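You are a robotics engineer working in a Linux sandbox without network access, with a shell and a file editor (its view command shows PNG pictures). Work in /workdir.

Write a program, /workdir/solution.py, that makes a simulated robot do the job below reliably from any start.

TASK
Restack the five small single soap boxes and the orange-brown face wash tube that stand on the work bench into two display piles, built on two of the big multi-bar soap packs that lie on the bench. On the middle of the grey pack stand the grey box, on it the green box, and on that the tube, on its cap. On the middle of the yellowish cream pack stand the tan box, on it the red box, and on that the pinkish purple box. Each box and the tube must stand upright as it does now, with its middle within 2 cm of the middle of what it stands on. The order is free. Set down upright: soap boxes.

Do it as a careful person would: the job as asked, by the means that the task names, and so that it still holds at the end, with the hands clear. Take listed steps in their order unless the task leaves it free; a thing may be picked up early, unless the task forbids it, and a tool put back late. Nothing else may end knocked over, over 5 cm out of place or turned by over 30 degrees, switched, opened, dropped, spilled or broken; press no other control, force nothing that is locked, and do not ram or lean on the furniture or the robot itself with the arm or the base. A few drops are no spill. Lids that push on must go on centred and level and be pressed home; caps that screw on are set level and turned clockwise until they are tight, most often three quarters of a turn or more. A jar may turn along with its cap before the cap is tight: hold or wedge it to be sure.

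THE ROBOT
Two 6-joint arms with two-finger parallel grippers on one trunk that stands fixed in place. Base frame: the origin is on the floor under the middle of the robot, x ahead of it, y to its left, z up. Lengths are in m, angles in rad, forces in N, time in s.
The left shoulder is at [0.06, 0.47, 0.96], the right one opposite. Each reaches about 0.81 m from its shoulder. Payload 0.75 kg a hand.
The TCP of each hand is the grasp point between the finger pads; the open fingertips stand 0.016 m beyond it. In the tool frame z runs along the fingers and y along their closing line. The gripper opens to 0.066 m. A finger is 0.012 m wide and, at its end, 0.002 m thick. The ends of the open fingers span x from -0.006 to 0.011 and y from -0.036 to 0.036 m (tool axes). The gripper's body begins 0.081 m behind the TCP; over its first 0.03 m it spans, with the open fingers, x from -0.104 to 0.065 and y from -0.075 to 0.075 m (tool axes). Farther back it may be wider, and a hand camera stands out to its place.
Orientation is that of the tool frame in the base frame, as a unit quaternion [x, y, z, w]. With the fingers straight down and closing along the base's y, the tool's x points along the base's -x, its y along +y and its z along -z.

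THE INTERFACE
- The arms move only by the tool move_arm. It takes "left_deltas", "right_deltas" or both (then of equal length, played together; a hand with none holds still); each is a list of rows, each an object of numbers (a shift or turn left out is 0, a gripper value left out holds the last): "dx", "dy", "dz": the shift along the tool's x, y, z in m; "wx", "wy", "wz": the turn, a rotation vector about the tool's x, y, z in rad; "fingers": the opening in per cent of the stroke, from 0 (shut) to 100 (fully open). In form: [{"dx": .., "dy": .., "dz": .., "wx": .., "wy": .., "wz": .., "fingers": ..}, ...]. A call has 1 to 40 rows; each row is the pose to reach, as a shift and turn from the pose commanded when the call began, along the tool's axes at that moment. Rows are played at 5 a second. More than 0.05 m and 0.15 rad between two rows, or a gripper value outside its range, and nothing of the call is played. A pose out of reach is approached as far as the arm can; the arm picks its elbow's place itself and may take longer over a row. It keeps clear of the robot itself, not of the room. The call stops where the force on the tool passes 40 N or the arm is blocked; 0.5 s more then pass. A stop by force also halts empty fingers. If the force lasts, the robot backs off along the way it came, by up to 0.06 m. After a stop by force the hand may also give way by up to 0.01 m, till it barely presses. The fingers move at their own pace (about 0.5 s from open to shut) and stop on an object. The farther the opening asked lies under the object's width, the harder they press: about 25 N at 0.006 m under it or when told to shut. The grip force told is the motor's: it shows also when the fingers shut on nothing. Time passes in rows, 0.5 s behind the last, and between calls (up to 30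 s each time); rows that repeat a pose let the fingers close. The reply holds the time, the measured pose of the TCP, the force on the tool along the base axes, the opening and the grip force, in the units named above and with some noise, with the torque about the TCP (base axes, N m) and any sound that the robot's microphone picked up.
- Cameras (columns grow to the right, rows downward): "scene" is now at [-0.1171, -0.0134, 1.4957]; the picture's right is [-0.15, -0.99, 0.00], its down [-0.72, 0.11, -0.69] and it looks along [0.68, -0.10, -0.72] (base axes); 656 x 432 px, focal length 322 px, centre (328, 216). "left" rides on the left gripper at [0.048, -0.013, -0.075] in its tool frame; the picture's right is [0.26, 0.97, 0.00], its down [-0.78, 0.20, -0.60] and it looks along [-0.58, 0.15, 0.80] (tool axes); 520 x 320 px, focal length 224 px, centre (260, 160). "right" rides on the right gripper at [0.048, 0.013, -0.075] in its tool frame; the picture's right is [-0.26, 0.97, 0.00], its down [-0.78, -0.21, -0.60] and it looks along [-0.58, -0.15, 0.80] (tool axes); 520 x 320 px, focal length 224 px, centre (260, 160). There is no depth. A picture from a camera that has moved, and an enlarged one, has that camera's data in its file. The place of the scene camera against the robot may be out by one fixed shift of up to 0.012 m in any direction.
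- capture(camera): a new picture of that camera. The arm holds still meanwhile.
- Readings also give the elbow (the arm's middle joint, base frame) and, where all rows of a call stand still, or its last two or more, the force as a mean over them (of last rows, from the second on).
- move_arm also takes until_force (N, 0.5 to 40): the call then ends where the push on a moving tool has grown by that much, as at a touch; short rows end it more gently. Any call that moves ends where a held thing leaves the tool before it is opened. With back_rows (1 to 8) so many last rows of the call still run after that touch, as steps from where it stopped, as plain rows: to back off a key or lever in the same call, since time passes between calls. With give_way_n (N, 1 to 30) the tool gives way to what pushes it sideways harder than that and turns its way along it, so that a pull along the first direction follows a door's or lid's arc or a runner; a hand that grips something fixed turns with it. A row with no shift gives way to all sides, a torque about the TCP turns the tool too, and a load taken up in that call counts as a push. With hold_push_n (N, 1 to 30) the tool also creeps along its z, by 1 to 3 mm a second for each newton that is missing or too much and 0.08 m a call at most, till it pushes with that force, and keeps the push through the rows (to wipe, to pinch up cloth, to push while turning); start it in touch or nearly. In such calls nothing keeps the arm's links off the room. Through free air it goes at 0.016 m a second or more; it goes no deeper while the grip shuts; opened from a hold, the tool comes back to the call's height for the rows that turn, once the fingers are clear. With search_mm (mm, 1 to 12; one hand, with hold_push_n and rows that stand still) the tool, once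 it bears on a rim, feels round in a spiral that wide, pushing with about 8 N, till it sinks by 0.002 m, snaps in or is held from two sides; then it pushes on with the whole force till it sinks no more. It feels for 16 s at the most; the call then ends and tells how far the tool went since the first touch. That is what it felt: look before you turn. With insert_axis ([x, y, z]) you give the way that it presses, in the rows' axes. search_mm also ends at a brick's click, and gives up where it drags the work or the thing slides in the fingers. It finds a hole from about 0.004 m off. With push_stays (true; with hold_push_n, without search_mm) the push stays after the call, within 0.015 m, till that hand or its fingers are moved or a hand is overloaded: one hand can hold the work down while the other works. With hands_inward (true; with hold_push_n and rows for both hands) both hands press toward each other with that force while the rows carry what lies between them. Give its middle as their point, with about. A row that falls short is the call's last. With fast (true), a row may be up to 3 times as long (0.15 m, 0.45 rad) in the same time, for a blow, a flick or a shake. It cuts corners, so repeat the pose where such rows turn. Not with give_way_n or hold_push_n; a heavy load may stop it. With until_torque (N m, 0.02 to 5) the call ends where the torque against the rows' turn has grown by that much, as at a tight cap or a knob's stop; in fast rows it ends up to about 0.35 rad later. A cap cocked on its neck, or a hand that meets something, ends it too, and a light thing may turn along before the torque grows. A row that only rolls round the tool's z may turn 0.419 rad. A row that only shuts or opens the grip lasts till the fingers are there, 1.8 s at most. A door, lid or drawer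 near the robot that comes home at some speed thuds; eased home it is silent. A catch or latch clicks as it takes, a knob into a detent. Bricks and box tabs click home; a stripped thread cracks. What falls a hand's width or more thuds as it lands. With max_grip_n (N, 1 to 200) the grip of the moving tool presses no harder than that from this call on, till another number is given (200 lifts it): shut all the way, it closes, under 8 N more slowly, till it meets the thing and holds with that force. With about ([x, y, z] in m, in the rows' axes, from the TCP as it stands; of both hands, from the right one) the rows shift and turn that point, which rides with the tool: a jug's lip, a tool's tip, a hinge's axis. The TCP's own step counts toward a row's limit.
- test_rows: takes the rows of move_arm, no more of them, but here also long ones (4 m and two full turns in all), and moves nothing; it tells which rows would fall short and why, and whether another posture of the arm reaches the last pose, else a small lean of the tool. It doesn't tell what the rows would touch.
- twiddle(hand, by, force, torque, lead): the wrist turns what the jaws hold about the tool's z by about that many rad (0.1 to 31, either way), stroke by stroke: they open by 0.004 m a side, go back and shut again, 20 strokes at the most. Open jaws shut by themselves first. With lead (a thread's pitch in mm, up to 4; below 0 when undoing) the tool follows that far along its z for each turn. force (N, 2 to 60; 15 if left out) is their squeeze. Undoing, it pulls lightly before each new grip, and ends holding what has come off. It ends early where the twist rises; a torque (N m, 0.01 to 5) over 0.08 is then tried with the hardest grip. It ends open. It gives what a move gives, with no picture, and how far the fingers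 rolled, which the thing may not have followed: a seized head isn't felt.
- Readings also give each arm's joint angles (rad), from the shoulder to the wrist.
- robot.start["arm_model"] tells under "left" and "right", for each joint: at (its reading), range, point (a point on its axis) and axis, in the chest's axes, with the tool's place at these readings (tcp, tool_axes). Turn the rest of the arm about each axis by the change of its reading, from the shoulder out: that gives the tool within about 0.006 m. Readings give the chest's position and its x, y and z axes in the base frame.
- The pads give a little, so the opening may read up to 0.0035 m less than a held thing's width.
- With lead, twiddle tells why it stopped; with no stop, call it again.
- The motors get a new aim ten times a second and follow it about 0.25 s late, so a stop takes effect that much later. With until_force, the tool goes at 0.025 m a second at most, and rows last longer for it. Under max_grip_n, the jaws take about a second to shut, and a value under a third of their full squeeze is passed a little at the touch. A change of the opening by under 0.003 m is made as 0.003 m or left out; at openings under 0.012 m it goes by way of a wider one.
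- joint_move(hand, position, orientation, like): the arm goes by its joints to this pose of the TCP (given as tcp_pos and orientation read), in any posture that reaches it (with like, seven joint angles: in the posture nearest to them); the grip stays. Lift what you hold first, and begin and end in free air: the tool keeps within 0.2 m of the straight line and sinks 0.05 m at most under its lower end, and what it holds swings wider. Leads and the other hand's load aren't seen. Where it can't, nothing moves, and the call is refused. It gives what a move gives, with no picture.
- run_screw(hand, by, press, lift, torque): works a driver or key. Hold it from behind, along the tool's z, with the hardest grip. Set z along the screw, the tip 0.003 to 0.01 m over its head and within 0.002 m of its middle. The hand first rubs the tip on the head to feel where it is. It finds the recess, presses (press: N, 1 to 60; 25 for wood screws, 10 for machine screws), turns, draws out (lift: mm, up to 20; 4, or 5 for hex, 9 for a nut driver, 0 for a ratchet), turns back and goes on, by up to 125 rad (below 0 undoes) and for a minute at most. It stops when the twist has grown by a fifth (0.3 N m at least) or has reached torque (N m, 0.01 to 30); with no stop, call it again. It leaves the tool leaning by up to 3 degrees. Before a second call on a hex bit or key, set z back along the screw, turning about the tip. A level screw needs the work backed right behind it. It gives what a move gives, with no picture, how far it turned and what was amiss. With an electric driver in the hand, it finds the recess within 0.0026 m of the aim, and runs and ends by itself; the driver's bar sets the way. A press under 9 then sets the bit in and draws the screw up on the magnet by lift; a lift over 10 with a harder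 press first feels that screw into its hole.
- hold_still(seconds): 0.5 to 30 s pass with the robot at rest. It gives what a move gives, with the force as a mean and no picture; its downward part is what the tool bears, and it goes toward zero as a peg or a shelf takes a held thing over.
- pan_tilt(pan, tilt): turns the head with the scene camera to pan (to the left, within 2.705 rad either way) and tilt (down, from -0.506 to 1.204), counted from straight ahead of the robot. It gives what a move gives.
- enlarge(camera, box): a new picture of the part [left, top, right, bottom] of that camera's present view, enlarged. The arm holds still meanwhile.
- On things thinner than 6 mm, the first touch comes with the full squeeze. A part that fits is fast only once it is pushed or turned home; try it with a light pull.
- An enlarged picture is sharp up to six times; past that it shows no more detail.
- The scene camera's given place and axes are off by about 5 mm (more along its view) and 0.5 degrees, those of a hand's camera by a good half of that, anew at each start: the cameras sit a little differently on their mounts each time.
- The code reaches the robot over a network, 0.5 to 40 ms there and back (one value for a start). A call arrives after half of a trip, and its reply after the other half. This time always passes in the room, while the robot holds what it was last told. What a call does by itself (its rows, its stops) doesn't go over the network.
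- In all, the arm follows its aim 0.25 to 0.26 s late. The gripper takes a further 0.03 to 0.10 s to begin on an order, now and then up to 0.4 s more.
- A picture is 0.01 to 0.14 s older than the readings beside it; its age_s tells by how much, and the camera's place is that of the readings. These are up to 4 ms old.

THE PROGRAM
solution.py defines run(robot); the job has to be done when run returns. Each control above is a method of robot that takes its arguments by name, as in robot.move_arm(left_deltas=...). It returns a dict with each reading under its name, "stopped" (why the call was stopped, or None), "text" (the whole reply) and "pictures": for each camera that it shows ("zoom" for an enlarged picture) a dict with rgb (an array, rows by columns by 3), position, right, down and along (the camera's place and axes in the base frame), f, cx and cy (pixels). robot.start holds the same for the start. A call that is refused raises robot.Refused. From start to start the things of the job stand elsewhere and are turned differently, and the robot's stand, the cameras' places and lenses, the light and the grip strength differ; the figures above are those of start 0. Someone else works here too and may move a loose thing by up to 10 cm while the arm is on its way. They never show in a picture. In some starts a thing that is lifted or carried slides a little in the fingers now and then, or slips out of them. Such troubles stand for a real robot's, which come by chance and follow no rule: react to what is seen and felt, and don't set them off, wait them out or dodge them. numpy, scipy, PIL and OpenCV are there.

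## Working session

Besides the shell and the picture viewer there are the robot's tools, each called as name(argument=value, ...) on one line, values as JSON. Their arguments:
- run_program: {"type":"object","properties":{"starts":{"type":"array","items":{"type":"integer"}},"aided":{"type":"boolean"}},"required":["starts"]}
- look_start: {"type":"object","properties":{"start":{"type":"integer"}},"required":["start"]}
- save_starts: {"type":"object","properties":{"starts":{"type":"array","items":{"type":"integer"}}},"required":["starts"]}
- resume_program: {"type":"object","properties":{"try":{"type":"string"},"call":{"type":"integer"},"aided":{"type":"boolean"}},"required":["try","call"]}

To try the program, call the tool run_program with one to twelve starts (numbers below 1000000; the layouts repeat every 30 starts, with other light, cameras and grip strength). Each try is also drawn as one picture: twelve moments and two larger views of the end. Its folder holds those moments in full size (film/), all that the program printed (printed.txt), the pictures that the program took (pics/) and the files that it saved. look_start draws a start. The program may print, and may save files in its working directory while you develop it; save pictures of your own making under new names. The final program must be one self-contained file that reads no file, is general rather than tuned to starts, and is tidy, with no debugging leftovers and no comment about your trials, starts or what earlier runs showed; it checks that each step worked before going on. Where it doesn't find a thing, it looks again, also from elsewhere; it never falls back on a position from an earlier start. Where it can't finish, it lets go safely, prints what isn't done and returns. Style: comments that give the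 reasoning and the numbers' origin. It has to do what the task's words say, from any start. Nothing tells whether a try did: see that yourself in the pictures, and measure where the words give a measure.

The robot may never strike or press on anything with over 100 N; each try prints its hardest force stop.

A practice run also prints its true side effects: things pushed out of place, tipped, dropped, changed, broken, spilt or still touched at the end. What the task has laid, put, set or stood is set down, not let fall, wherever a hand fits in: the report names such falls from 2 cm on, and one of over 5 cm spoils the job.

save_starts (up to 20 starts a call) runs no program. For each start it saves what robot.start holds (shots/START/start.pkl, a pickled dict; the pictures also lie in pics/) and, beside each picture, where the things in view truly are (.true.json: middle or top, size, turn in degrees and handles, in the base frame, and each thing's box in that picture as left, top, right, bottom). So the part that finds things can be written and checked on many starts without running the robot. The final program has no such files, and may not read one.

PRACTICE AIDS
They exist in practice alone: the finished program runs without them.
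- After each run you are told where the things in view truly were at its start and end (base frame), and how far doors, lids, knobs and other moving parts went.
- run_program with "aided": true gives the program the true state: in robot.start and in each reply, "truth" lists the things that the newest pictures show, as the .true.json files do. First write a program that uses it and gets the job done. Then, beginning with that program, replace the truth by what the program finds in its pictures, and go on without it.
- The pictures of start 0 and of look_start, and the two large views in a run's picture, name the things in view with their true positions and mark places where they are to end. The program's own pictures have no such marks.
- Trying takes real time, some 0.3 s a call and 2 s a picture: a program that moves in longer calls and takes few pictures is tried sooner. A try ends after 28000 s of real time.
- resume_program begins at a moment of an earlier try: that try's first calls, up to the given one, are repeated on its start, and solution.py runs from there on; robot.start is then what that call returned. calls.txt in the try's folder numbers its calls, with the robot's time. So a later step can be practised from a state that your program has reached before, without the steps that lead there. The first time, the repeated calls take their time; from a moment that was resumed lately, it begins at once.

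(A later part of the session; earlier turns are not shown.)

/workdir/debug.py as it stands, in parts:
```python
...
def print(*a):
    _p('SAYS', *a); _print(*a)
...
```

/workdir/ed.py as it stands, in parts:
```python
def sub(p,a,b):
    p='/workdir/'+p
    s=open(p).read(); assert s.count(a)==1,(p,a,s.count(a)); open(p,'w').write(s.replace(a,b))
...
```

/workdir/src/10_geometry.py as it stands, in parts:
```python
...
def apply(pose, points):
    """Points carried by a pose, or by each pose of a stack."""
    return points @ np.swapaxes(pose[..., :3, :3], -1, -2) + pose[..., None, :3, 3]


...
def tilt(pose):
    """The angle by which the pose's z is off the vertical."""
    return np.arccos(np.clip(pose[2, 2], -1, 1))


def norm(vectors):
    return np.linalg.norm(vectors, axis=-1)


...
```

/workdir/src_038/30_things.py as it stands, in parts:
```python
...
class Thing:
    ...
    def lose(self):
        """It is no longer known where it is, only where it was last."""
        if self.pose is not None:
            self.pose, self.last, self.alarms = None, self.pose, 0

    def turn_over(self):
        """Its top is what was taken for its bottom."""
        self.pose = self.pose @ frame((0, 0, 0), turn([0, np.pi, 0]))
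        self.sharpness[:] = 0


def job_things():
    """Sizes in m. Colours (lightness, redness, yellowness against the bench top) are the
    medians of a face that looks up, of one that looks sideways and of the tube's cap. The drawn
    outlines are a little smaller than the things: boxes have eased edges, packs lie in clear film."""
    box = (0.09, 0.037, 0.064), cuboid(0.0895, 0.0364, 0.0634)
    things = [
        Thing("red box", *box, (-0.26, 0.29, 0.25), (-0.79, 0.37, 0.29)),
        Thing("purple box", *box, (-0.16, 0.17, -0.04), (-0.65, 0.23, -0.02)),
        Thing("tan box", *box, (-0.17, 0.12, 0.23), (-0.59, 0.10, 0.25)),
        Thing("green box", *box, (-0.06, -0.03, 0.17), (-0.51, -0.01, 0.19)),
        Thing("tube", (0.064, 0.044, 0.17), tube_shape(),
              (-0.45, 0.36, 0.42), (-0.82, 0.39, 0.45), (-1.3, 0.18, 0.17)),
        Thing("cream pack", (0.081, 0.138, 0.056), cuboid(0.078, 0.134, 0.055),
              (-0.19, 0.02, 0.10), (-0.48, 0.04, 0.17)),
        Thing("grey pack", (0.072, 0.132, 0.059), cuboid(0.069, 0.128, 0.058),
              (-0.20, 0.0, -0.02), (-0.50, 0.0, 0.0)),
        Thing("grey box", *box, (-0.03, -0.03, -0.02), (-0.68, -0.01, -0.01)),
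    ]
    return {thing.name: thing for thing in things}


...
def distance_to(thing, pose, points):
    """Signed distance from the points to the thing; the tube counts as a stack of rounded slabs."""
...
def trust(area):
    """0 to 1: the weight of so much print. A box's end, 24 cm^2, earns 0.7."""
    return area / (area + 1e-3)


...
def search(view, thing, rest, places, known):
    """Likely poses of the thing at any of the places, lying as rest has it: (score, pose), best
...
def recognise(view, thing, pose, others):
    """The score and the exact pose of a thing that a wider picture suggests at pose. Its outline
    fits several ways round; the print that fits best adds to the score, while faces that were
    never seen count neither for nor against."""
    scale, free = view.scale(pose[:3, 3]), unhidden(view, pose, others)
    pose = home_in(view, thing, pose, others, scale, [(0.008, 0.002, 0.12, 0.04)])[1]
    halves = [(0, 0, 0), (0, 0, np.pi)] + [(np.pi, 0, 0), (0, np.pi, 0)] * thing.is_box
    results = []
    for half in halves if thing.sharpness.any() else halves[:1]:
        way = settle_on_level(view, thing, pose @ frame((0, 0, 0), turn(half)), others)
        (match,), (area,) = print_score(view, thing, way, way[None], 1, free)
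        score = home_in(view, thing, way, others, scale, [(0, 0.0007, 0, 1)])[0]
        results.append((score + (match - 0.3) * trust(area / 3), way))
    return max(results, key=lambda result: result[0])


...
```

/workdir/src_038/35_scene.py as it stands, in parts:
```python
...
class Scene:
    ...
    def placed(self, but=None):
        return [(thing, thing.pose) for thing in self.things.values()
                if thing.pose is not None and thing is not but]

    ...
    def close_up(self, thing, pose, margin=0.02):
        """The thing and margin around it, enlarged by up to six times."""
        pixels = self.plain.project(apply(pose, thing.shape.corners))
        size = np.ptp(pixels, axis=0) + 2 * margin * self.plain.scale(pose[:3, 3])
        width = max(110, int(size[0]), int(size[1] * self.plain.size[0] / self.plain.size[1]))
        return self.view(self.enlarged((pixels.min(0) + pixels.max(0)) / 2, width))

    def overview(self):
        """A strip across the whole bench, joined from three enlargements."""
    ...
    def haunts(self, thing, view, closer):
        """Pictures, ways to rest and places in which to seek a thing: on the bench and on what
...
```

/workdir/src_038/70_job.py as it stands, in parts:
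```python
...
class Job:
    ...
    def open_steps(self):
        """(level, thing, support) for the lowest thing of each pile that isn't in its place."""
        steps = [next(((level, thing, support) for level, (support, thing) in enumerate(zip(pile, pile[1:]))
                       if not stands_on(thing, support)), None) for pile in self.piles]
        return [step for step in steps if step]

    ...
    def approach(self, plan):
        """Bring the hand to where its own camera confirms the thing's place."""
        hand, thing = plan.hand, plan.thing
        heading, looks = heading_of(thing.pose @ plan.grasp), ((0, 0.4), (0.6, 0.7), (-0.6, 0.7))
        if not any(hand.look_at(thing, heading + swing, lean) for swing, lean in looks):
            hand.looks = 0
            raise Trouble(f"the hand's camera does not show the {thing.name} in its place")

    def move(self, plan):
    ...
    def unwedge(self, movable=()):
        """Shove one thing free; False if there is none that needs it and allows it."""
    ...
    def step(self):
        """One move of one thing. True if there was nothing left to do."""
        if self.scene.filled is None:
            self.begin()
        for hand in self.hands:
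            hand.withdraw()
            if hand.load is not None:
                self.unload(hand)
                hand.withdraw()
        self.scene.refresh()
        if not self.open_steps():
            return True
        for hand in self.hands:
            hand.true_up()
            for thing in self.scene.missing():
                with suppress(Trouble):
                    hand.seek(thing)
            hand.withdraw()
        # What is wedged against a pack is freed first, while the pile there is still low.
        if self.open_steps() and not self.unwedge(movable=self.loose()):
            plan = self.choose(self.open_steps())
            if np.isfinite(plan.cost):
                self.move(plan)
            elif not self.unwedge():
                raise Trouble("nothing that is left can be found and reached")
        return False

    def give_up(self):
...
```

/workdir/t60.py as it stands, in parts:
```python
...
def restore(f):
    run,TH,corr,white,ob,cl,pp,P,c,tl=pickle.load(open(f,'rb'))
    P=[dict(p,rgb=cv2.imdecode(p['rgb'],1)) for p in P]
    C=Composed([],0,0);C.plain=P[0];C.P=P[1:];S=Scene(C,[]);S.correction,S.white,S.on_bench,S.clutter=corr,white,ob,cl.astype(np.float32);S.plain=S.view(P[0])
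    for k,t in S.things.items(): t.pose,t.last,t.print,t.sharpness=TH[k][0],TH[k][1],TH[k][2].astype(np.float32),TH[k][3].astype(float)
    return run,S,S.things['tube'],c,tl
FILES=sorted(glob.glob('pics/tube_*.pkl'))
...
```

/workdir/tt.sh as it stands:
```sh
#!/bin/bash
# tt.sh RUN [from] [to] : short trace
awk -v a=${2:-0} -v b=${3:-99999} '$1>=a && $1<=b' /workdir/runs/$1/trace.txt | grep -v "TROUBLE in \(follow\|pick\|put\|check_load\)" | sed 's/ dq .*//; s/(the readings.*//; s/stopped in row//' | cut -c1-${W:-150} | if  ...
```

View /workdir/pics/a.png

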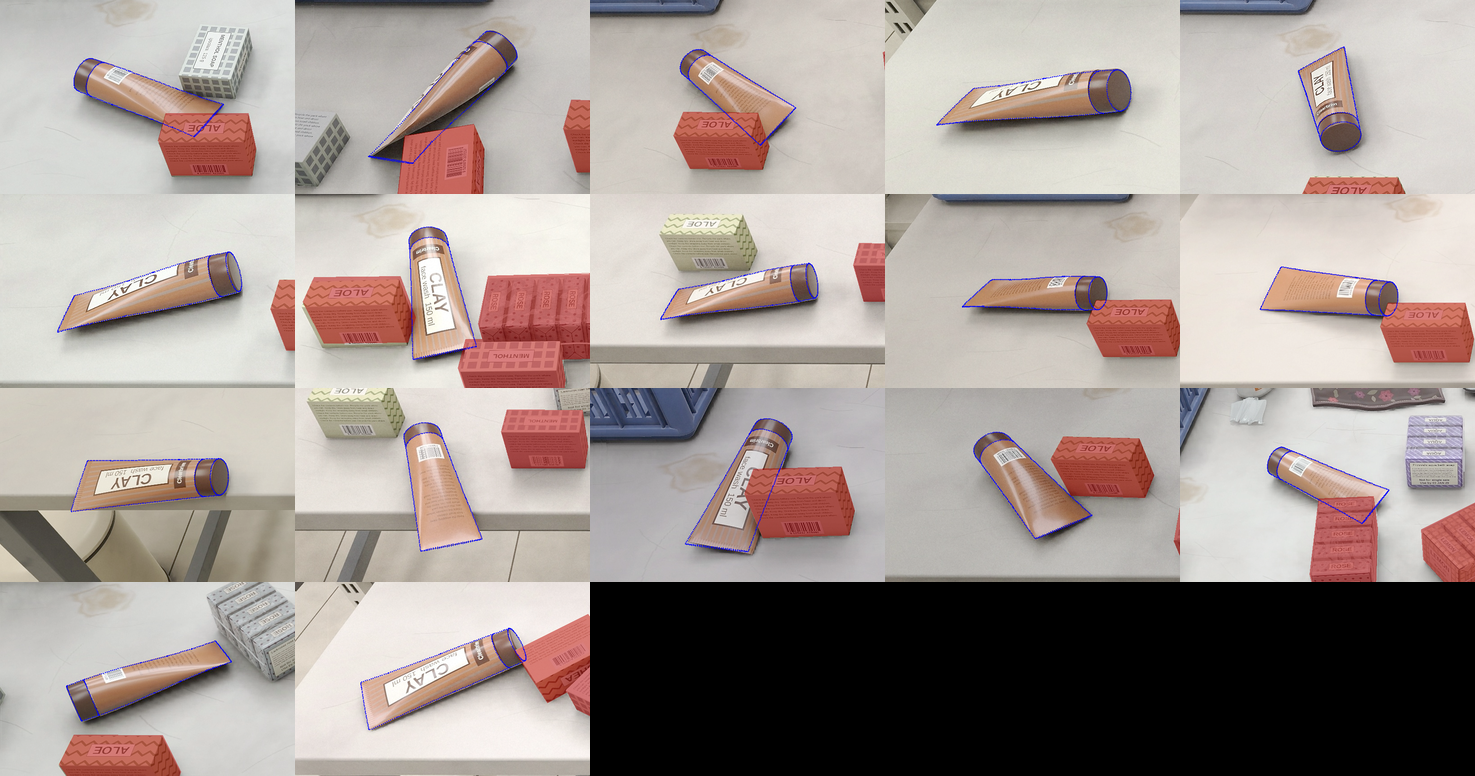

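```bash
cd /workdir && cat > t61.py <<'EOF'
from t60 import *
def one(f,cols):
    run,S,th,c,tl=restore(f);ov=S.overview();known=S.placed(th);R=[]
    if cols is not None: th.colours=np.array(cols)
    for view,rest,places in S.haunts(th,ov,S.close_up):
        res=search(view,th,rest,places,known)
        for score,pose in res[:2]:
            if score>max(res[0][0]-0.15,0.39):
                v=S.close_up(th,pose);r,p=recognise(v,th,pose,known)
                gap=min(distance_to(o,w,apply(p,th.spots)).min() for o,w in known)
                R.append((r,norm(p[:3,3]-c),np.degrees(tilt(p)),gap,p[2,3]))
    good=[r for r in R if r[1]<0.012];bad=sorted([r for r in R if r[1]>=0.012],reverse=True)
    print(run,'true %.2f'%max([r[0] for r in good],default=0),'| false',' '.join('%.2f(d%.0f t%.0f g%.0f)'%(r[0],r[1]*1e3,r[2],r[3]*1e3) for r in bad[:4]),flush=True)
cols=[(-0.34,0.24,0.28),(-0.82,0.39,0.45),(-1.3,0.18,0.17)] if sys.argv[1]=='new' else None
for f in FILES[int(sys.argv[2])::2]: one(f,cols)
EOF
export OMP_NUM_THREADS=1 OPENBLAS_NUM_THREADS=1; (timeout 560 python t61.py new 0 > a.txt & timeout 560 python t61.py new 1 > b.txt; wait); sort a.txt b.txt
```

```text
022_start95 true 1.04 | false 0.95(d27 t79 g-3) 0.95(d70 t66 g-4) 0.94(d29 t77 g-3) 0.93(d49 t66 g10)
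022_start96 true 0.98 | false 1.02(d104 t67 g26) 1.01(d104 t67 g26) 0.99(d51 t66 g20) 0.98(d52 t65 g26)
022_start97 true 1.09 | false 0.99(d24 t78 g-7) 0.99(d24 t78 g-7) 0.88(d43 t66 g16) 0.88(d43 t66 g16)
022_start99 true 1.21 | false 1.08(d34 t110 g93) 1.08(d34 t110 g93) 0.98(d62 t65 g113) 0.96(d61 t66 g108)
023_start100 true 1.46 | false 1.11(d20 t109 g98) 0.86(d12 t95 g97) 0.83(d48 t65 g70) 0.83(d471 t65 g79)
023_start101 true 1.23 | false 0.98(d24 t111 g53) 0.98(d24 t110 g52) 0.85(d23 t81 g71) 0.77(d59 t65 g55)
023_start92 true 1.26 | false 1.12(d50 t79 g4) 1.12(d51 t79 g4) 0.93(d94 t66 g4) 0.84(d45 t65 g3)
023_start93 true 1.36 | false 0.97(d27 t109 g17) 0.95(d59 t65 g56) 0.91(d20 t108 g18) 0.79(d37 t78 g34)
023_start97 true 1.15 | false 1.05(d27 t109 g17) 0.99(d26 t109 g46) 0.98(d58 t66 g28) 0.98(d59 t67 g20)
023_start98 true 1.24 | false 1.07(d31 t109 g14) 1.07(d30 t109 g15) 0.93(d43 t80 g22) 0.93(d43 t80 g22)
024_start84 true 1.37 | false 1.06(d22 t109 g153) 1.06(d39 t79 g138) 1.02(d15 t109 g172) 0.91(d46 t66 g168)
024_start93 true 1.24 | false 1.11(d25 t83 g57) 1.07(d72 t67 g67) 1.00(d20 t80 g40) 0.91(d13 t107 g32)
041_start1 true 1.18 | false 0.98(d46 t66 g-1) 0.92(d152 t64 g2) 0.92(d152 t64 g2) 0.90(d26 t78 g-15)
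041_start13 true 1.23 | false 1.05(d55 t79 g9) 1.02(d96 t66 g8) 1.02(d96 t66 g8) 0.85(d21 t80 g2)
041_start19 true 0.89 | false 0.97(d142 t65 g17) 0.97(d142 t65 g18) 0.95(d48 t66 g9) 0.95(d48 t66 g16)
041_start25 true 1.25 | false 1.06(d25 t110 g21) 1.05(d26 t111 g21) 1.05(d98 t94 g8) 0.99(d58 t65 g53)
041_start6 true 1.19 | false 0.91(d61 t66 g41) 0.89(d116 t65 g65) 0.89(d23 t109 g1) 0.89(d23 t109 g1)
```

```bash
cd /workdir && W=190 ./tt.sh 041_start13 | grep -B12 -A12 "does not show" | cut -c1-190; echo; W=190 ./tt.sh 041_start6 | grep -B14 -A14 "left the tool" | cut -c1-190 | tail -50
```

```text
248 382.9   still green box b0.00 a0 r0.47 err [ 0.4  0.5 -0.3] tilt 0/0.0
251 382.9 PICK left grey box lean 15 head 6 [-18.  -8.   0.] 0.066
278 426.4 PUT [400.  -40.  894.7]
303 457.1   still grey box b0.30 a0 r0.47 err [-0.5 -1.3 -0.3] tilt 90/90.0
306 457.1 plan grey box -> grey box 7.9 48
306 457.1 plan tan box -> tan box 20.2 168
308 484.5   still grey box b0.00 a0 r0.47 err [-0.5 -1.3 -0.3] tilt 90/90.0
309 484.5   MISS grey box [0.0 0.0 0.0|0.0 0.0 0.0] greyx0.05/0 creak0.82/133 greyk0.54/1
311 486.6   still grey box b0.00 a0 r0.47 err [-0.5 -1.3 -0.3] tilt 90/90.0
312 486.6   MISS grey box [0.0 0.0 0.0|0.0 0.0 0.0] greyx0.06/0 creak0.85/113 greyk0.67/3
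314 489.7   still grey box b0.29 a0 r0.47 err [-0.5 -1.3 -0.3] tilt 90/90.0
315 489.7   MISS grey box [0.0 0.0 0.0|0.0 0.0 0.0] greyx0.37/57 red x1.01/17 creak0.80/141
315 489.7 SAYS Trouble: the hand's camera does not show the grey box in its place.
325 497.4   still grey box b0.30 a0 r0.47 err [-0.5 -1.3 -0.3] tilt 90/90.0
334 509.8   still grey box b0.29 a0 r0.47 err [-0.5 -1.3 -0.3] tilt 90/90.0
341 522.9 plan grey box -> grey box 10.9 48
341 522.9 plan tan box -> tan box 20.2 168
343 545.3   still grey box b0.00 a0 r0.47 err [-0.5 -1.3 -0.3] tilt 90/90.0
344 545.3   MISS grey box [0.0 0.0 0.0|0.0 0.0 0.0] greyx0.40/57 creak0.81/130 greyk0.51/2
346 549.3   still grey box b0.00 a0 r0.47 err [-0.5 -1.3 -0.3] tilt 90/90.0
347 549.3   MISS grey box [0.0 0.0 0.0|0.0 0.0 0.0] greyx0.42/57 creak0.78/140 greyk0.51/4
349 555.4   still grey box b0.25 a30 r0.25 err [-0.5 -1.3 -0.3] tilt 90/90.0
349 555.4 SAYS Trouble: the grey box is no longer where it was.
359 561.3   still grey box b0.49 a57 r0.49 err [-2.5  0.5 -0.2] tilt 90/90.0
362 561.3 plan grey box -> grey box 11.5 48

287 430.3 PICK left tan box lean 8 head -150 [0. 0. 0.] 0.066
308 463.7 PUT [467.  -84.8 937.5]
338 492.6 plan grey box -> grey box 20.8 168
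338 492.6 plan red box -> red box 2.6 48
342 517.1 PICK right red box lean 53 head -90 [0. 0. 0.] 0.066
345 522.3   still purple box b0.74 a1 r0.47 err [-0.1 -0.3 -0.3] tilt 0/0.0
364 541.5 PUT [ 469.8  -84.7 1001.5]
394 563.0 plan grey box -> grey box 20.8 168
394 563.0 plan purple box -> purple box 0.6 48
397 585.3 PICK right purple box lean 45 head -90 [0. 0. 0.] 0.066
413 604.4     CAMS  10 b1.15 a18 e[-1.  1.  0.] b1.19 a21 e[-2.  1.  1.] 3.9s
419 611.4 PUT [ 473.1  -84.6 1065.5]
451 640.5 plan grey box -> grey box 20.8 168
455 658.2 PICK left grey box lean 15 head -28 [18. -8.  0.] 0.066
474 691.5 !! stopped  5 (left hand): the held thing left the tool; the commanded pose is now the measured one
475 692.2 SAYS Trouble: the left arm fell short ( 5 (left hand): the held thing left the tool; the commanded pose is now the measured one).
497 696.9   find grey box 1.35 UNKNOWN err [-0.4  0.2  0.2] tilt 90/90.0 [0.384, 0.3, 0.868] 90
497 696.9 plan grey box -> grey box 28.0 168
501 731.4 PICK left grey box lean 30 head 157 [ 0. -8.  0.] 0.066
520 757.8 SAYS Trouble: the left hand finds no free way.
532 757.8 SAYS Trouble: the left hand finds no free way.
544 757.8 SAYS Trouble: the left hand finds no free way.
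556 757.8 SAYS Trouble: the left hand finds no free way.
556 757.8 ABANDON [386.8 304.5 906.7]
559 795.4   abandoned [354.8 315.8 974.5]
570 807.0   still grey box b0.09 a114 r0.09 err [ 2.5 -2.6 43.5] tilt 90/89.8
583 807.0   find grey box 1.40 UNKNOWN err [ 0.1 -0.5  0.2] tilt 90/90.0 [0.387, 0.305, 0.868] 90
583 807.0 plan grey box -> grey box 31.2 168
587 832.7 PICK left grey box lean 15 head -23 [18. -8.  0.] 0.066
605 855.4 !! truth: green box moved [0.43, 0.189, 0.882] -> [0.435, 0.187, 0.882] yaw 90.0->86.0 tilt 0
```

```bash
cd /workdir && python - <<'EOF'
from ed import *
sub('src/30_things.py','(-0.45, 0.36, 0.42), (-0.82','(-0.34, 0.24, 0.28), (-0.82')
sub('src/30_things.py','''    def turn_over(self):''','''    def mistrust(self):
        """If it was found anew, that may have been a mistake: forget the place and the print."""
        if self.last is not None:
            self.lose()
            self.sharpness[:] = 0

    def turn_over(self):''')
sub('src/30_things.py','''        results.append((score + (match - 0.3) * trust(area / 3), way))
''','''        # The tube's outline may fit as well if it slopes, but then it needs something to lean on.
        gaps = [distance_to(other, where, apply(way, thing.spots)).min() for other, where in others]
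        afloat = 0.15 < abs(way[2, 2]) < 0.9 and min(gaps, default=1) > 0.006
        results.append((score + (match - 0.3) * trust(area / 3) - 0.15 * afloat, way))
''')
sub('src/70_job.py','''            hand.looks = 0
            raise''','''            hand.looks = 0
            thing.mistrust()
            raise''')
sub('src/70_job.py','''            elif not self.unwedge():
                raise''','''            elif not self.unwedge():
                for _, thing, _ in self.open_steps():
                    thing.mistrust()
                raise''')
EOF
export OMP_NUM_THREADS=1 OPENBLAS_NUM_THREADS=1; (timeout 560 python t61.py old 0 > a.txt & timeout 560 python t61.py old 1 > b.txt; wait); sort a.txt b.txt; grep -n "tried" src/*.py
```

```text
022_start95 true 1.04 | false 0.95(d27 t79 g-3) 0.95(d70 t66 g-4) 0.94(d29 t77 g-3) 0.87(d30 t108 g-14)
022_start96 true 0.98 | false 0.94(d31 t109 g-2) 0.93(d23 t108 g-6) 0.92(d32 t77 g4) 0.87(d104 t67 g26)
022_start97 true 1.09 | false 0.99(d24 t78 g-7) 0.99(d24 t78 g-7) 0.81(d105 t91 g6) 0.81(d91 t95 g5)
022_start99 true 1.21 | false 0.93(d34 t110 g93) 0.93(d34 t110 g93) 0.83(d62 t65 g113) 0.81(d61 t66 g108)
023_start100 true 1.46 | false 0.96(d20 t109 g98) 0.86(d12 t95 g97) 0.71(d560 t0 g-17) 0.68(d48 t65 g70)
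023_start101 true 1.23 | false 0.83(d24 t111 g53) 0.83(d24 t110 g52) 0.70(d23 t81 g71) 0.62(d59 t65 g55)
023_start92 true 1.26 | false 1.12(d50 t79 g4) 1.12(d51 t79 g4) 0.93(d94 t66 g4) 0.84(d45 t65 g3)
023_start93 true 1.36 | false 0.82(d27 t109 g17) 0.80(d59 t65 g56) 0.76(d20 t108 g18) 0.64(d37 t78 g34)
023_start97 true 1.15 | false 0.90(d27 t109 g17) 0.84(d26 t109 g46) 0.83(d58 t66 g28) 0.83(d59 t67 g20)
023_start98 true 1.24 | false 0.92(d31 t109 g14) 0.92(d30 t109 g15) 0.89(d38 t82 g24) 0.89(d38 t82 g24)
024_start84 true 1.37 | false 0.91(d22 t109 g153) 0.91(d39 t79 g138) 0.87(d15 t109 g172) 0.76(d46 t66 g168)
024_start93 true 1.24 | false 1.11(d25 t83 g57) 0.92(d72 t67 g67) 0.85(d20 t80 g40) 0.76(d13 t107 g32)
041_start1 true 1.18 | false 0.98(d46 t66 g-1) 0.92(d152 t64 g2) 0.92(d152 t64 g2) 0.90(d26 t78 g-15)
041_start13 true 1.23 | false 0.90(d55 t79 g9) 0.87(d96 t66 g8) 0.87(d96 t66 g8) 0.85(d21 t80 g2)
041_start19 true 0.89 | false 0.91(d27 t78 g-8) 0.90(d27 t79 g-9) 0.82(d142 t65 g17) 0.82(d142 t65 g18)
041_start25 true 1.25 | false 1.05(d98 t94 g8) 0.91(d25 t110 g21) 0.90(d26 t111 g21) 0.84(d58 t65 g53)
041_start6 true 1.19 | false 0.89(d23 t109 g1) 0.89(d23 t109 g1) 0.81(d36 t79 g-2) 0.78(d38 t78 g-5)
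src/70_job.py:36:        self.tried = []         # the plans begun since then
src/70_job.py:94:            for tried in self.tried:        # what has just failed is not done the same way again
src/70_job.py:95:                if tried.hand is hand and tried.thing is thing:
src/70_job.py:96:                    take += 3 * (np.linalg.norm(grasps[0] - tried.grasp, axis=(1, 2)) < 0.5)
src/70_job.py:212:            self.tried.append(plan)
src/70_job.py:224:        self.tried.append(plan)
src/70_job.py:327:                self.setbacks, self.tried = 0, []
```

```bash
cd /workdir && python - <<'EOF'
from ed import *
sub('src/30_things.py','min(gaps, default=1) > 0.006','abs(min(gaps, default=1)) > 0.005')
EOF
./build.sh xdt
```

```text
2398 lines
```

run_program(starts=[1,19,12,16,21,28], aided=true)

```text
start 1: the program ran to its end; ended at 569 s after 500 calls; force stops 0; side effects: none; picture: runs/042_start1/film.png
truly, at the start (base frame, m): menthol soap box middle [0.385, 0.236, 0.882], turned 90.0 degrees; dusty rose soap pack middle [0.476, 0.096, 0.879], turned 117.0 degrees; shea soap box middle [0.388, -0.039, 0.882], turned 90.0 degrees; dusty lemon soap pack middle [0.5, -0.134, 0.878], turned 3.0 degrees; aloe soap box middle [0.528, 0.317, 0.882], turned 90.0 degrees; tulsi soap box middle [0.4, -0.205, 0.882], turned 90.0 degrees; honey soap box middle [0.4, -0.32, 0.882], turned 90.0 degrees; clay face wash tube middle [0.528, 0.401, 0.935], turned -170.0 degrees; dusty aqua soap pack middle [0.67, 0.1, 0.878], turned 90.0 degrees
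truly, at the end (base frame, m): menthol soap box middle [0.478, 0.093, 0.941], turned -63.0 degrees; dusty rose soap pack middle [0.476, 0.096, 0.879], turned 117.0 degrees; shea soap box middle [0.502, -0.133, 0.938], turned 62.0 degrees; dusty lemon soap pack middle [0.5, -0.134, 0.878], turned 3.0 degrees; aloe soap box middle [0.481, 0.093, 1.005], turned 117.0 degrees; tulsi soap box middle [0.503, -0.132, 1.002], turned 55.0 degrees; honey soap box middle [0.505, -0.132, 1.066], turned 55.0 degrees; clay face wash tube middle [0.48, 0.092, 1.122], turned -172.0 degrees
truly, parts that move: stamp's sprung foot slides from 0 (shut) to 12 (open) mm: -0 at the start, -0 to -0 on the way, -0 at the end; print key slides from 0 (shut) to 2 (open) mm: -0 at the start, -0 to -0 on the way, -0 at the end; spray bottle trigger turns from 0 (shut) to 20 (open) degrees: -0 at the start, -0 to -0 on the way, -0 at the end; scan key slides from 0 (shut) to 2 (open) mm: -0 at the start, -0 to -0 on the way, -0 at the end; kitchen scale tare button slides from 0 (shut) to 2 (open) mm: -0 at the start, -0 to -0 on the way, -0 at the end; top pedestal drawer slides from 0 (shut) to 455 (open) mm: 0 at the start, 0 to 0 on the way, 0 at the end
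Both piles stand.

start 19: the program ran to its end; ended at 562 s after 493 calls; force stops 0; side effects: none; picture: runs/042_start19/film.png
truly, at the start (base frame, m): menthol soap box middle [0.329, 0.112, 0.882], turned 90.0 degrees; dusty rose soap pack middle [0.474, 0.154, 0.879], turned -86.0 degrees; shea soap box middle [0.354, -0.007, 0.882], turned 90.0 degrees; dusty lemon soap pack middle [0.491, -0.017, 0.878], turned -144.0 degrees; aloe soap box middle [0.344, 0.277, 0.882], turned 90.0 degrees; tulsi soap box middle [0.335, -0.202, 0.882], turned 90.0 degrees; honey soap box middle [0.417, -0.219, 0.882], turned 90.0 degrees; clay face wash tube middle [0.42, 0.246, 0.935], turned 59.0 degrees
truly, at the end (base frame, m): menthol soap box middle [0.475, 0.153, 0.941], turned 88.0 degrees; dusty rose soap pack middle [0.474, 0.154, 0.879], turned -86.0 degrees; shea soap box middle [0.495, -0.013, 0.938], turned 73.0 degrees; dusty lemon soap pack middle [0.491, -0.017, 0.878], turned -144.0 degrees; aloe soap box middle [0.476, 0.152, 1.005], turned 88.0 degrees; tulsi soap box middle [0.493, -0.014, 1.002], turned -129.0 degrees; honey soap box middle [0.493, -0.013, 1.066], turned 51.0 degrees; clay face wash tube middle [0.476, 0.153, 1.122], turned 178.0 degrees
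truly, parts that move: stamp's sprung foot slides from 0 (shut) to 12 (open) mm: -0 at the start, -0 to -0 on the way, -0 at the end; scan key slides from 0 (shut) to 2 (open) mm: -0 at the start, -0 to -0 on the way, -0 at the end; kitchen scale tare button slides from 0 (shut) to 2 (open) mm: -0 at the start, -0 to -0 on the way, -0 at the end; spray bottle trigger turns from 0 (shut) to 20 (open) degrees: -0 at the start, -0 to -0 on the way, -0 at the end
Trouble: the left arm fell short (stopped in row 15 (left hand): the held thing left the tool; the commanded pose is now the measured one).
Both piles stand.

start 12: the program ran to its end; ended at 602 s after 510 calls; force stops 0; side effects: none; picture: runs/042_start12/film.png
truly, at the start (base frame, m): menthol soap box middle [0.427, 0.17, 0.882], turned 90.0 degrees; dusty rose soap pack middle [0.532, 0.174, 0.879], turned -157.0 degrees; shea soap box middle [0.346, -0.061, 0.882], turned 90.0 degrees; dusty lemon soap pack middle [0.514, -0.081, 0.878], turned 47.0 degrees; aloe soap box middle [0.316, 0.168, 0.882], turned 90.0 degrees; tulsi soap box middle [0.419, -0.353, 0.882], turned 90.0 degrees; honey soap box middle [0.516, -0.305, 0.882], turned 90.0 degrees; clay face wash tube middle [0.425, 0.358, 0.935], turned 74.0 degrees
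truly, at the end (base frame, m): menthol soap box middle [0.534, 0.172, 0.941], turned -15.0 degrees; dusty rose soap pack middle [0.532, 0.174, 0.879], turned -157.0 degrees; shea soap box middle [0.517, -0.079, 0.938], turned 77.0 degrees; dusty lemon soap pack middle [0.514, -0.081, 0.878], turned 47.0 degrees; aloe soap box middle [0.536, 0.172, 1.005], turned 143.0 degrees; tulsi soap box middle [0.521, -0.079, 1.002], turned 84.0 degrees; honey soap box middle [0.523, -0.078, 1.066], turned 62.0 degrees; clay face wash tube middle [0.537, 0.173, 1.122], turned -155.0 degrees
truly, parts that move: stamp's sprung foot slides from 0 (shut) to 12 (open) mm: -0 at the start, -0 to -0 on the way, -0 at the end; scan key slides from 0 (shut) to 2 (open) mm: -0 at the start, -0 to -0 on the way, -0 at the end; print key slides from 0 (shut) to 2 (open) mm: -0 at the start, -0 to -0 on the way, -0 at the end; spray bottle trigger turns from 0 (shut) to 20 (open) degrees: -0 at the start, -0 to -0 on the way, -0 at the end; kitchen scale tare button slides from 0 (shut) to 2 (open) mm: -0 at the start, -0 to -0 on the way, -0 at the end; top pedestal drawer slides from 0 (shut) to 455 (open) mm: 0 at the start, 0 to 0 on the way, 0 at the end
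Trouble: the tube is no longer where it was.
Trouble: the tube is no longer where it was.
Both piles stand.

start 16: the program ran to its end; ended at 487 s after 443 calls; force stops 0; side effects: none; picture: runs/042_start16/film.png
truly, at the start (base frame, m): menthol soap box middle [0.444, -0.034, 0.882], turned 90.0 degrees; dusty rose soap pack middle [0.514, 0.103, 0.879], turned 48.0 degrees; shea soap box middle [0.369, -0.048, 0.882], turned 90.0 degrees; dusty lemon soap pack middle [0.5, -0.152, 0.878], turned -92.0 degrees; aloe soap box middle [0.39, 0.262, 0.882], turned 90.0 degrees; tulsi soap box middle [0.405, -0.432, 0.882], turned 90.0 degrees; honey soap box middle [0.517, -0.353, 0.882], turned 90.0 degrees; clay face wash tube middle [0.425, 0.408, 0.935], turned -61.0 degrees; shelf care card middle [0.62, -0.32, 0.85], turned -90.0 degrees; sticky herbal soap pack middle [0.68, -0.13, 0.878], turned 90.0 degrees
truly, at the end (base frame, m): menthol soap box middle [0.516, 0.102, 0.941], turned 116.0 degrees; dusty rose soap pack middle [0.514, 0.103, 0.879], turned 48.0 degrees; shea soap box middle [0.501, -0.151, 0.938], turned 80.0 degrees; dusty lemon soap pack middle [0.5, -0.152, 0.878], turned -93.0 degrees; aloe soap box middle [0.517, 0.102, 1.005], turned -63.0 degrees; tulsi soap box middle [0.505, -0.15, 1.002], turned -92.0 degrees; honey soap box middle [0.507, -0.151, 1.066], turned 57.0 degrees; clay face wash tube middle [0.521, 0.103, 1.122], turned -151.0 degrees
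truly, parts that move: stamp's sprung foot slides from 0 (shut) to 12 (open) mm: -0 at the start, -0 to -0 on the way, -0 at the end; scan key slides from 0 (shut) to 2 (open) mm: -0 at the start, -0 to -0 on the way, -0 at the end; label printer lid turns from 0 (shut) to 105 (open) degrees: -0 at the start, -0 to -0 on the way, -0 at the end; kitchen scale tare button slides from 0 (shut) to 2 (open) mm: -0 at the start, -0 to -0 on the way, -0 at the end; spray bottle trigger turns from 0 (shut) to 20 (open) degrees: -0 at the start, -0 to -0 on the way, -0 at the end; print key slides from 0 (shut) to 2 (open) mm: -0 at the start, -0 to -0 on the way, -0 at the end; top pedestal drawer slides from 0 (shut) to 455 (open) mm: 0 at the start, 0 to 0 on the way, 0 at the end
Both piles stand.

start 21: the program ran to its end; ended at 652 s after 544 calls; force stops 0; side effects: none; picture: runs/042_start21/film.png
truly, at the start (base frame, m): menthol soap box middle [0.386, 0.194, 0.882], turned 90.0 degrees; dusty rose soap pack middle [0.527, 0.169, 0.879], turned -8.0 degrees; shea soap box middle [0.405, -0.063, 0.882], turned 90.0 degrees; dusty lemon soap pack middle [0.53, -0.021, 0.878], turned 44.0 degrees; aloe soap box middle [0.474, 0.326, 0.882], turned 90.0 degrees; tulsi soap box middle [0.357, -0.207, 0.882], turned 90.0 degrees; honey soap box middle [0.521, -0.309, 0.882], turned 90.0 degrees; clay face wash tube middle [0.578, 0.317, 0.935], turned 174.0 degrees
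truly, at the end (base frame, m): menthol soap box middle [0.528, 0.169, 0.941], turned 172.0 degrees; dusty rose soap pack middle [0.527, 0.169, 0.879], turned -8.0 degrees; shea soap box middle [0.531, -0.021, 0.938], turned 126.0 degrees; dusty lemon soap pack middle [0.53, -0.021, 0.878], turned 44.0 degrees; aloe soap box middle [0.528, 0.168, 1.005], turned 172.0 degrees; tulsi soap box middle [0.534, -0.021, 1.002], turned 65.0 degrees; honey soap box middle [0.536, -0.021, 1.066], turned -122.0 degrees; clay face wash tube middle [0.535, 0.169, 1.122], turned -151.0 degrees
truly, parts that move: stamp's sprung foot slides from 0 (shut) to 12 (open) mm: -0 at the start, -0 to -0 on the way, -0 at the end; spray bottle trigger turns from 0 (shut) to 20 (open) degrees: -0 at the start, -0 to -0 on the way, -0 at the end; scan key slides from 0 (shut) to 2 (open) mm: -0 at the start, -0 to -0 on the way, -0 at the end; kitchen scale tare button slides from 0 (shut) to 2 (open) mm: -0 at the start, -0 to -0 on the way, -0 at the end; print key slides from 0 (shut) to 2 (open) mm: -0 at the start, -0 to -0 on the way, -0 at the end; top pedestal drawer slides from 0 (shut) to 455 (open) mm: 0 at the start, 0 to 0 on the way, 0 at the end; label printer lid turns from 0 (shut) to 105 (open) degrees: -0 at the start, -0 to -0 on the way, -0 at the end
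Both piles stand.

start 28: the program ran to its end; ended at 976 s after 824 calls; force stops 0; side effects: none; picture: runs/042_start28/film.png
truly, at the start (base frame, m): menthol soap box middle [0.416, 0.216, 0.882], turned 90.0 degrees; dusty rose soap pack middle [0.519, 0.265, 0.879], turned -8.0 degrees; shea soap box middle [0.338, -0.17, 0.882], turned 90.0 degrees; dusty lemon soap pack middle [0.477, 0.026, 0.878], turned -107.0 degrees; aloe soap box middle [0.391, 0.385, 0.882], turned 90.0 degrees; tulsi soap box middle [0.413, -0.235, 0.882], turned 90.0 degrees; honey soap box middle [0.354, -0.3, 0.882], turned 90.0 degrees; clay face wash tube middle [0.538, 0.518, 0.935], turned -77.0 degrees
truly, at the end (base frame, m): menthol soap box middle [0.52, 0.263, 0.941], turned 91.0 degrees; dusty rose soap pack middle [0.519, 0.265, 0.879], turned -8.0 degrees; shea soap box middle [0.44, 0.075, 0.938], turned 100.0 degrees; dusty lemon soap pack middle [0.438, 0.077, 0.878], turned -103.0 degrees; aloe soap box middle [0.521, 0.263, 1.005], turned 92.0 degrees; tulsi soap box middle [0.44, 0.075, 1.002], turned -79.0 degrees; honey soap box middle [0.443, 0.077, 1.066], turned -109.0 degrees; clay face wash tube middle [0.52, 0.263, 1.122], turned -146.0 degrees
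truly, parts that move: stamp's sprung foot slides from 0 (shut) to 12 (open) mm: -0 at the start, -0 to -0 on the way, -0 at the end; spray bottle trigger turns from 0 (shut) to 20 (open) degrees: -0 at the start, -0 to -0 on the way, -0 at the end; scan key slides from 0 (shut) to 2 (open) mm: -0 at the start, -0 to -0 on the way, -0 at the end; top pedestal drawer slides from 0 (shut) to 455 (open) mm: 0 at the start, 0 to 0 on the way, 0 at the end
Trouble: the hand's camera does not show the tube in its place.
Trouble: the hand's camera does not show the tube in its place.
Trouble: the hand's camera does not show the tube in its place.
Trouble: the hand's camera does not show the tube in its place.
Trouble: the hand's camera does not show the tube in its place.
Trouble: the hand's camera does not show the tube in its place.
Trouble: the hand's camera does not show the tube in its place.
Not done: the tube is not seen to stand on the green box.
```

```bash
cd /workdir && W=170 ./tt.sh 042_start28 | grep -v "MISS\|plan" | sed -n 1,75p; W=170 ./tt.sh 042_start12 | grep -B3 -A3 "no longer"
```

```text
 21  32.0   still grey pack b0.25 a0 r0.47 err [-1.3  0.4  0. ] tilt 0/0.0
 25  38.4 !! truth: cream pack moved [0.477, 0.026, 0.878] -> [0.43, 0.083, 0.878] yaw -107.0->-106.0 tilt 0
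 36  56.3   still red box b0.00 a0 r0.47 err [ 2.5 -0.4 -0.3] tilt 0/0.0
 37  56.3   still purple box b0.90 a3 r0.47 err [ 3.1 -0.4 -0.3] tilt 0/0.0
 45  68.8 !! truth: cream pack moved [0.43, 0.083, 0.878] -> [0.438, 0.077, 0.878] yaw -106.0->-103.0 tilt 0
 53  82.4 PICK left tube lean 75 head -76 [0. 0. 5.] 0.066
 73 121.0 DROPPED tube
 76 128.9 !! truth: tube moved [0.496, 0.562, 0.994] -> [0.512, 0.492, 0.866] yaw -61.0->-163.0 tilt 95
 80 128.9   still tube b0.03 a109 r0.03 err [-17.2  71.7  69. ] tilt 95/0.0
 81 128.9   still cream pack b0.11 a148 r0.11 err [ 38.8 -50.7  -0.5] tilt 0/0.0
 88 128.9   find cream pack 1.64 known err [-0.8 -0.2 -0.5] tilt 0/0.0 [0.438, 0.077, 0.878] 0
 91 128.9   find tube 1.29 known err [-5.8 -2.2  3.1] tilt 95/92.9 [0.512, 0.492, 0.866] 95
107 151.6 PICK left grey box lean 15 head -89 [0. 0. 0.] 0.055
131 189.4 PUT [512.9 261.7 940.5]
166 235.6 PICK left tan box lean 53 head -90 [0. 0. 0.] 0.066
188 254.5 PUT [432.4  73.2 937.5]
225 287.7 PICK left green box lean 30 head -90 [0. 0. 0.] 0.066
247 309.2 PUT [ 514.2  261.3 1004.5]
283 347.1 PICK right red box lean 15 head -89 [0. 0. 0.] 0.066
301 367.5     CAMS BAD 1 b1.03 a42 e[-8. -6. -1.] b0.73 a11 e[-4. -9.  8.] 4.0s
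304 376.5     CAMS BAD 0 b1.01 a42 e[  2. -17.  -2.] b0.46 a46 e[  1.  -7. -10.] 4.0s
304 376.5 PUT [370.  -80.  881.7]
308 383.3     CAMS BAD 0 b1.12 a42 e[  1. -17.  -1.] b0.29 a42 e[  5. -16. -10.] 4.0s
312 389.3     CAMS BAD 0 b1.12 a42 e[  2. -18.  -2.] b0.29 a42 e[  5. -16. -10.] 4.3s
321 407.5   still red box b0.27 a56 r0.27 err [  1.8 -18.3  -0.3] tilt 0/0.0
334 407.5   find red box 1.56 known err [ 2.4 -0.5 -0.3] tilt 0/0.0 [0.373, -0.058, 0.882] 0
337 420.7   still tan box b0.13 a5 r0.47 err [ 0.7  0.6 -0.5] tilt 0/0.0
339 420.7 PICK left red box lean 30 head -61 [0. 0. 0.] 0.066
342 425.5   still tan box b0.52 a0 r0.47 err [ 0.7  0.6 -0.5] tilt 0/0.0
362 442.1 PUT [ 434.9   72.9 1001.5]
397 474.1 PICK right purple box lean 60 head -90 [0. 0. 0.] 0.066
420 498.7 PUT [ 436.8   71.7 1065.5]
459 533.2 PICK left tube lean 10 head -73 [  0.   6. -12.] 0.066
475 558.3     CAMS  8 b0.90 a84 e[ 0.  1. -0.] 0.6s
478 558.3 PUT [ 515.1  260.8 1121.5]
500 581.4   still tube b0.85 a109 r0.00 err [-0.1  1.5 -0.5] tilt 0/0.0
511 581.4   find tube 1.13 known err [ 271.2  105.4 -187. ] tilt 0/0.0 [0.52, 0.263, 1.122] 0
513 593.9   still tube b1.22 a5 r0.47 err [ 271.2  105.4 -187. ] tilt 0/0.0
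516 596.6   still tube b1.19 a6 r0.47 err [ 271.2  105.4 -187. ] tilt 0/0.0
520 599.6 SAYS Trouble: the hand's camera does not show the tube in its place.
544 605.9   find tube 1.08 known err [ 272.8  106.  -187. ] tilt 0/0.0 [0.52, 0.263, 1.122] 0
571 663.6 SAYS Trouble: the hand's camera does not show the tube in its place.
594 669.9   find tube 1.09 known err [ 272.7  106.  -187. ] tilt 0/0.0 [0.52, 0.263, 1.122] 0
598 693.2   still grey box b0.65 a5 r0.47 err [-0.6  1.2 -0.5] tilt 0/0.0
621 725.5 SAYS Trouble: the hand's camera does not show the tube in its place.
644 731.8   find tube 1.09 known err [ 273.6  106.3 -187. ] tilt 0/0.0 [0.52, 0.263, 1.122] 0
648 754.5   still grey box b0.67 a5 r0.47 err [-0.6  1.2 -0.5] tilt 0/0.0
671 786.8 SAYS Trouble: the hand's camera does not show the tube in its place.
694 793.1   find tube 1.09 known err [ 272.7  106.  -187. ] tilt 0/0.0 [0.52, 0.263, 1.122] 0
698 816.2   still grey box b0.60 a2 r0.47 err [-0.6  1.2 -0.5] tilt 0/0.0
721 848.1 SAYS Trouble: the hand's camera does not show the tube in its place.
745 854.4   find tube 1.09 known err [ 272.7  106.  -187. ] tilt 0/0.0 [0.52, 0.263, 1.122] 0
749 876.8   still grey box b0.66 a3 r0.47 err [-0.6  1.2 -0.5] tilt 0/0.0
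772 908.5 SAYS Trouble: the hand's camera does not show the tube in its place.
795 914.9   find tube 1.09 known err [ 272.6  105.9 -187. ] tilt 0/0.0 [0.52, 0.263, 1.122] 0
799 937.9   still grey box b0.58 a2 r0.47 err [-0.6  1.2 -0.5] tilt 0/0.0
822 969.5 SAYS Trouble: the hand's camera does not show the tube in its place.
824 975.8 SAYS Not done: the tube is not seen to stand on the green box.
824 975.8 real 1597 s, cpu 402 s, pictures 581, mem 761
394 444.2     CAMS  NONE b0.75 a5 e[-5. -2.  4.] 0.9s
398 448.4     CAMS BAD NONE b0.87 a10 e[-6. -2.  4.] 0.8s
405 458.1   still tube b0.87 a23 r0.00 err [-7.7 -7.   1.6] tilt 95/95.3
405 458.1 TROUBLE in close_in the tube is no longer where it was b0.87 a23
405 458.1 SAYS Trouble: the tube is no longer where it was.
418 465.4 plan tube -> tube 12.7 48
421 475.0 PICK left tube lean 12 head -151 [  0.  -6. -12.] 0.066
430 486.2     CAMS BAD NONE b0.76 a7 e[-19. -11.  22.] 9.3s
--
432 497.3 PUT [388.7 351.8 868.3]
435 510.4     CAMS BAD 83 b0.63 a21 e[-18.   0. -35.] 7.6s
447 534.8   still tube b0.82 a34 r0.00 err [-23.3  -9.1   2.3] tilt 95/94.1
447 534.8 TROUBLE in close_in the tube is no longer where it was b0.82 a34
447 534.8 SAYS Trouble: the tube is no longer where it was.
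454 541.9   still tube b0.94 a109 r0.00 err [-23.3  -9.1   2.3] tilt 95/94.1
463 541.9   find tube 1.39 known err [-3.2 -1.3  2.3] tilt 95/94.1 [0.416, 0.362, 0.866] 95
463 541.9 plan tube -> tube 14.9 48
```

```bash
cd /workdir && W=230 ./tt.sh 042_start28 15 53; W=230 ./tt.sh 042_start28 276 322;  W=230 ./tt.sh 042_start28 478 500
```

```text
 19  10.0 survey {'red box': [0.411, -0.239], 'purple box': [0.352, -0.304], 'tan box': [0.335, -0.174], 'green box': [0.384, 0.381], 'tube': [0.53, 0.515], 'cream pack': [0.472, 0.023], 'grey pack': [0.513, 0.262], 'grey box': [0
 21  32.0   still grey pack b0.25 a0 r0.47 err [-1.3  0.4  0. ] tilt 0/0.0
 23  32.0   sight grey box [-2.1 -3.0 3.9|3.6 -2.1 -0.2] greyx1.26/90 greex0.99/83 tubee-0.00/0 creak0.89/36 greyk0.98/143
 25  38.4 !! truth: cream pack moved [0.477, 0.026, 0.878] -> [0.43, 0.083, 0.878] yaw -107.0->-106.0 tilt 0
 28  38.4   sight tan box [6.8 2.7 -2.2|-0.1 -0.3 0.3] tan x1.08/80 red x1.04/40 purpx0.84/12
 32  44.0   sight grey box [0.3 -0.2 -0.6|-0.8 -0.8 0.3] greyx0.95/33 creak0.16/147 greyk0.76/125
 36  56.3   still red box b0.00 a0 r0.47 err [ 2.5 -0.4 -0.3] tilt 0/0.0
 37  56.3   still purple box b0.90 a3 r0.47 err [ 3.1 -0.4 -0.3] tilt 0/0.0
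 39  56.3   sight tan box [-5.8 -8.0 -2.0|1.6 2.4 -1.9] tan x1.20/90 red x1.02/65 purpx1.27/30 creak0.03/14
 43  62.4   sight grey box [-1.2 0.1 2.7|0.1 -0.0 -0.2] greyx0.95/57 greex0.81/17 greyk0.26/24
 45  68.8 !! truth: cream pack moved [0.43, 0.083, 0.878] -> [0.438, 0.077, 0.878] yaw -106.0->-103.0 tilt 0
 48  68.8   sight red box [9.2 -15.6 6.3|-1.2 0.0 -2.2] red x0.48/33 tan x0.18/12 creak0.52/105
 53  82.4   sight tube [5.9 -5.4 4.6|-0.2 0.2 -0.2] tubee0.53/109 greex0.14/18 greyk0.30/47
 53  82.4 PICK left tube lean 75 head -76 [0. 0. 5.] 0.066
279 331.1 plan red box -> red box 8.1 168
283 347.1   sight red box [-11.3 5.0 -2.9|0.6 1.1 0.8] red x1.35/33 purpx1.02/57
283 347.1 PICK right red box lean 15 head -89 [0. 0. 0.] 0.066
287 353.6   sight red box [-0.9 1.0 -1.3|0.0 0.1 0.1] red x1.42/57
289 355.5   sight red box [-0.4 0.6 -0.7|0.0 0.1 0.1] red x1.40/57
292 358.2   sight red box [-0.1 0.7 -0.5|0.0 0.1 0.1] red x1.38/41
295 359.6   load [-1.0 4.3 -0.2|0.3 0.2 -0.3] b1.21 a41 w36.6 err [ 2.8 -1.3  0.1] tilt 0/0.4
298 362.0   load [-0.0 -0.4 0.0|0.0 0.0 0.0] b1.14 a41 w36.6 err [ 3.3 -0.4 -0.1] tilt 0/0.4
301 367.5   load [0.2 0.3 -0.2|0.0 -0.3 -0.0] b1.03 a42 w36.6 err [-7.6 -5.6 -0.6] tilt 0/0.3
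301 367.5     CAMS BAD 1 b1.03 a42 e[-8. -6. -1.] b0.73 a11 e[-4. -9.  8.] 4.0s
304 376.5   load [0.0 0.2 -0.2|-0.0 -0.1 0.0] b1.01 a42 w36.3 err [  2.3 -16.5  -1.9] tilt 0/0.2
304 376.5     CAMS BAD 0 b1.01 a42 e[  2. -17.  -2.] b0.46 a46 e[  1.  -7. -10.] 4.0s
304 376.5 PUT [370.  -80.  881.7]
305 376.5   watch [0.0 0.0 0.0|0.0 0.0 0.0] b0.44 a45 err [  1.3 -16.5  -1.9] tilt 0/0.2 [369.5 -80.2 938.1]
308 383.3   load [-0.0 0.1 -0.2|0.0 0.1 -0.0] b1.12 a42 w36.3 err [  1.4 -17.4  -1.2] tilt 0/0.3
308 383.3     CAMS BAD 0 b1.12 a42 e[  1. -17.  -1.] b0.29 a42 e[  5. -16. -10.] 4.0s
309 383.3   watch [0.0 0.0 0.0|0.0 0.0 0.0] b0.45 a44 err [  2.4 -16.4   0.8] tilt 0/0.3 [369.6 -80.1 902.8]
312 389.3   load [-0.1 0.2 0.1|-0.0 -0.1 0.0] b1.12 a42 w36.3 err [  1.8 -17.8  -1.9] tilt 0/0.2
312 389.3     CAMS BAD 0 b1.12 a42 e[  2. -18.  -2.] b0.29 a42 e[  5. -16. -10.] 4.3s
313 389.3   watch [0.0 0.0 0.0|0.0 0.0 0.0] b0.44 a43 err [  1.8 -16.8   0.1] tilt 0/0.2 [371.  -78.5 888.1]
316 397.7   letgo [-0.1 0.3 -0.9|0.3 0.0 -0.4]
321 407.5   still red box b0.27 a56 r0.27 err [  1.8 -18.3  -0.3] tilt 0/0.0
478 558.3 PUT [ 515.1  260.8 1121.5]
478 558.3   watch [-0.0 -0.0 0.0|0.0 0.0 -0.0] b0.84 a58 err [-0.7  1.4 -1.3] tilt 2/1.9 [ 521.5  263.7 1169.7]
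481 563.3   load [0.1 1.2 -0.4|7.3 -0.8 0.8] b0.89 a84 w51.0 err [-0.6  1.8 -0.7] tilt 0/1.2
481 563.3   watch [-0.0 0.0 0.0|0.0 0.0 -0.0] b0.89 a84 err [-0.6  1.8 -0.7] tilt 0/1.2 [ 516.6  262.1 1142.3]
484 566.8   load [0.1 0.3 -0.1|2.3 -0.5 0.3] b0.81 a81 w51.0 err [-0.7  2.5 -0.7] tilt 1/0.6
487 566.8   watch [0.0 0.0 0.0|-0.0 -0.0 -0.0] b0.85 a58 err [-0.7  2.5 -0.7] tilt 1/0.6 [ 514.5  259.8 1128.3]
491 572.6   letgo [0.0 -0.2 -0.1|-0.7 -0.3 0.2]
500 581.4   still tube b0.85 a109 r0.00 err [-0.1  1.5 -0.5] tilt 0/0.0
```

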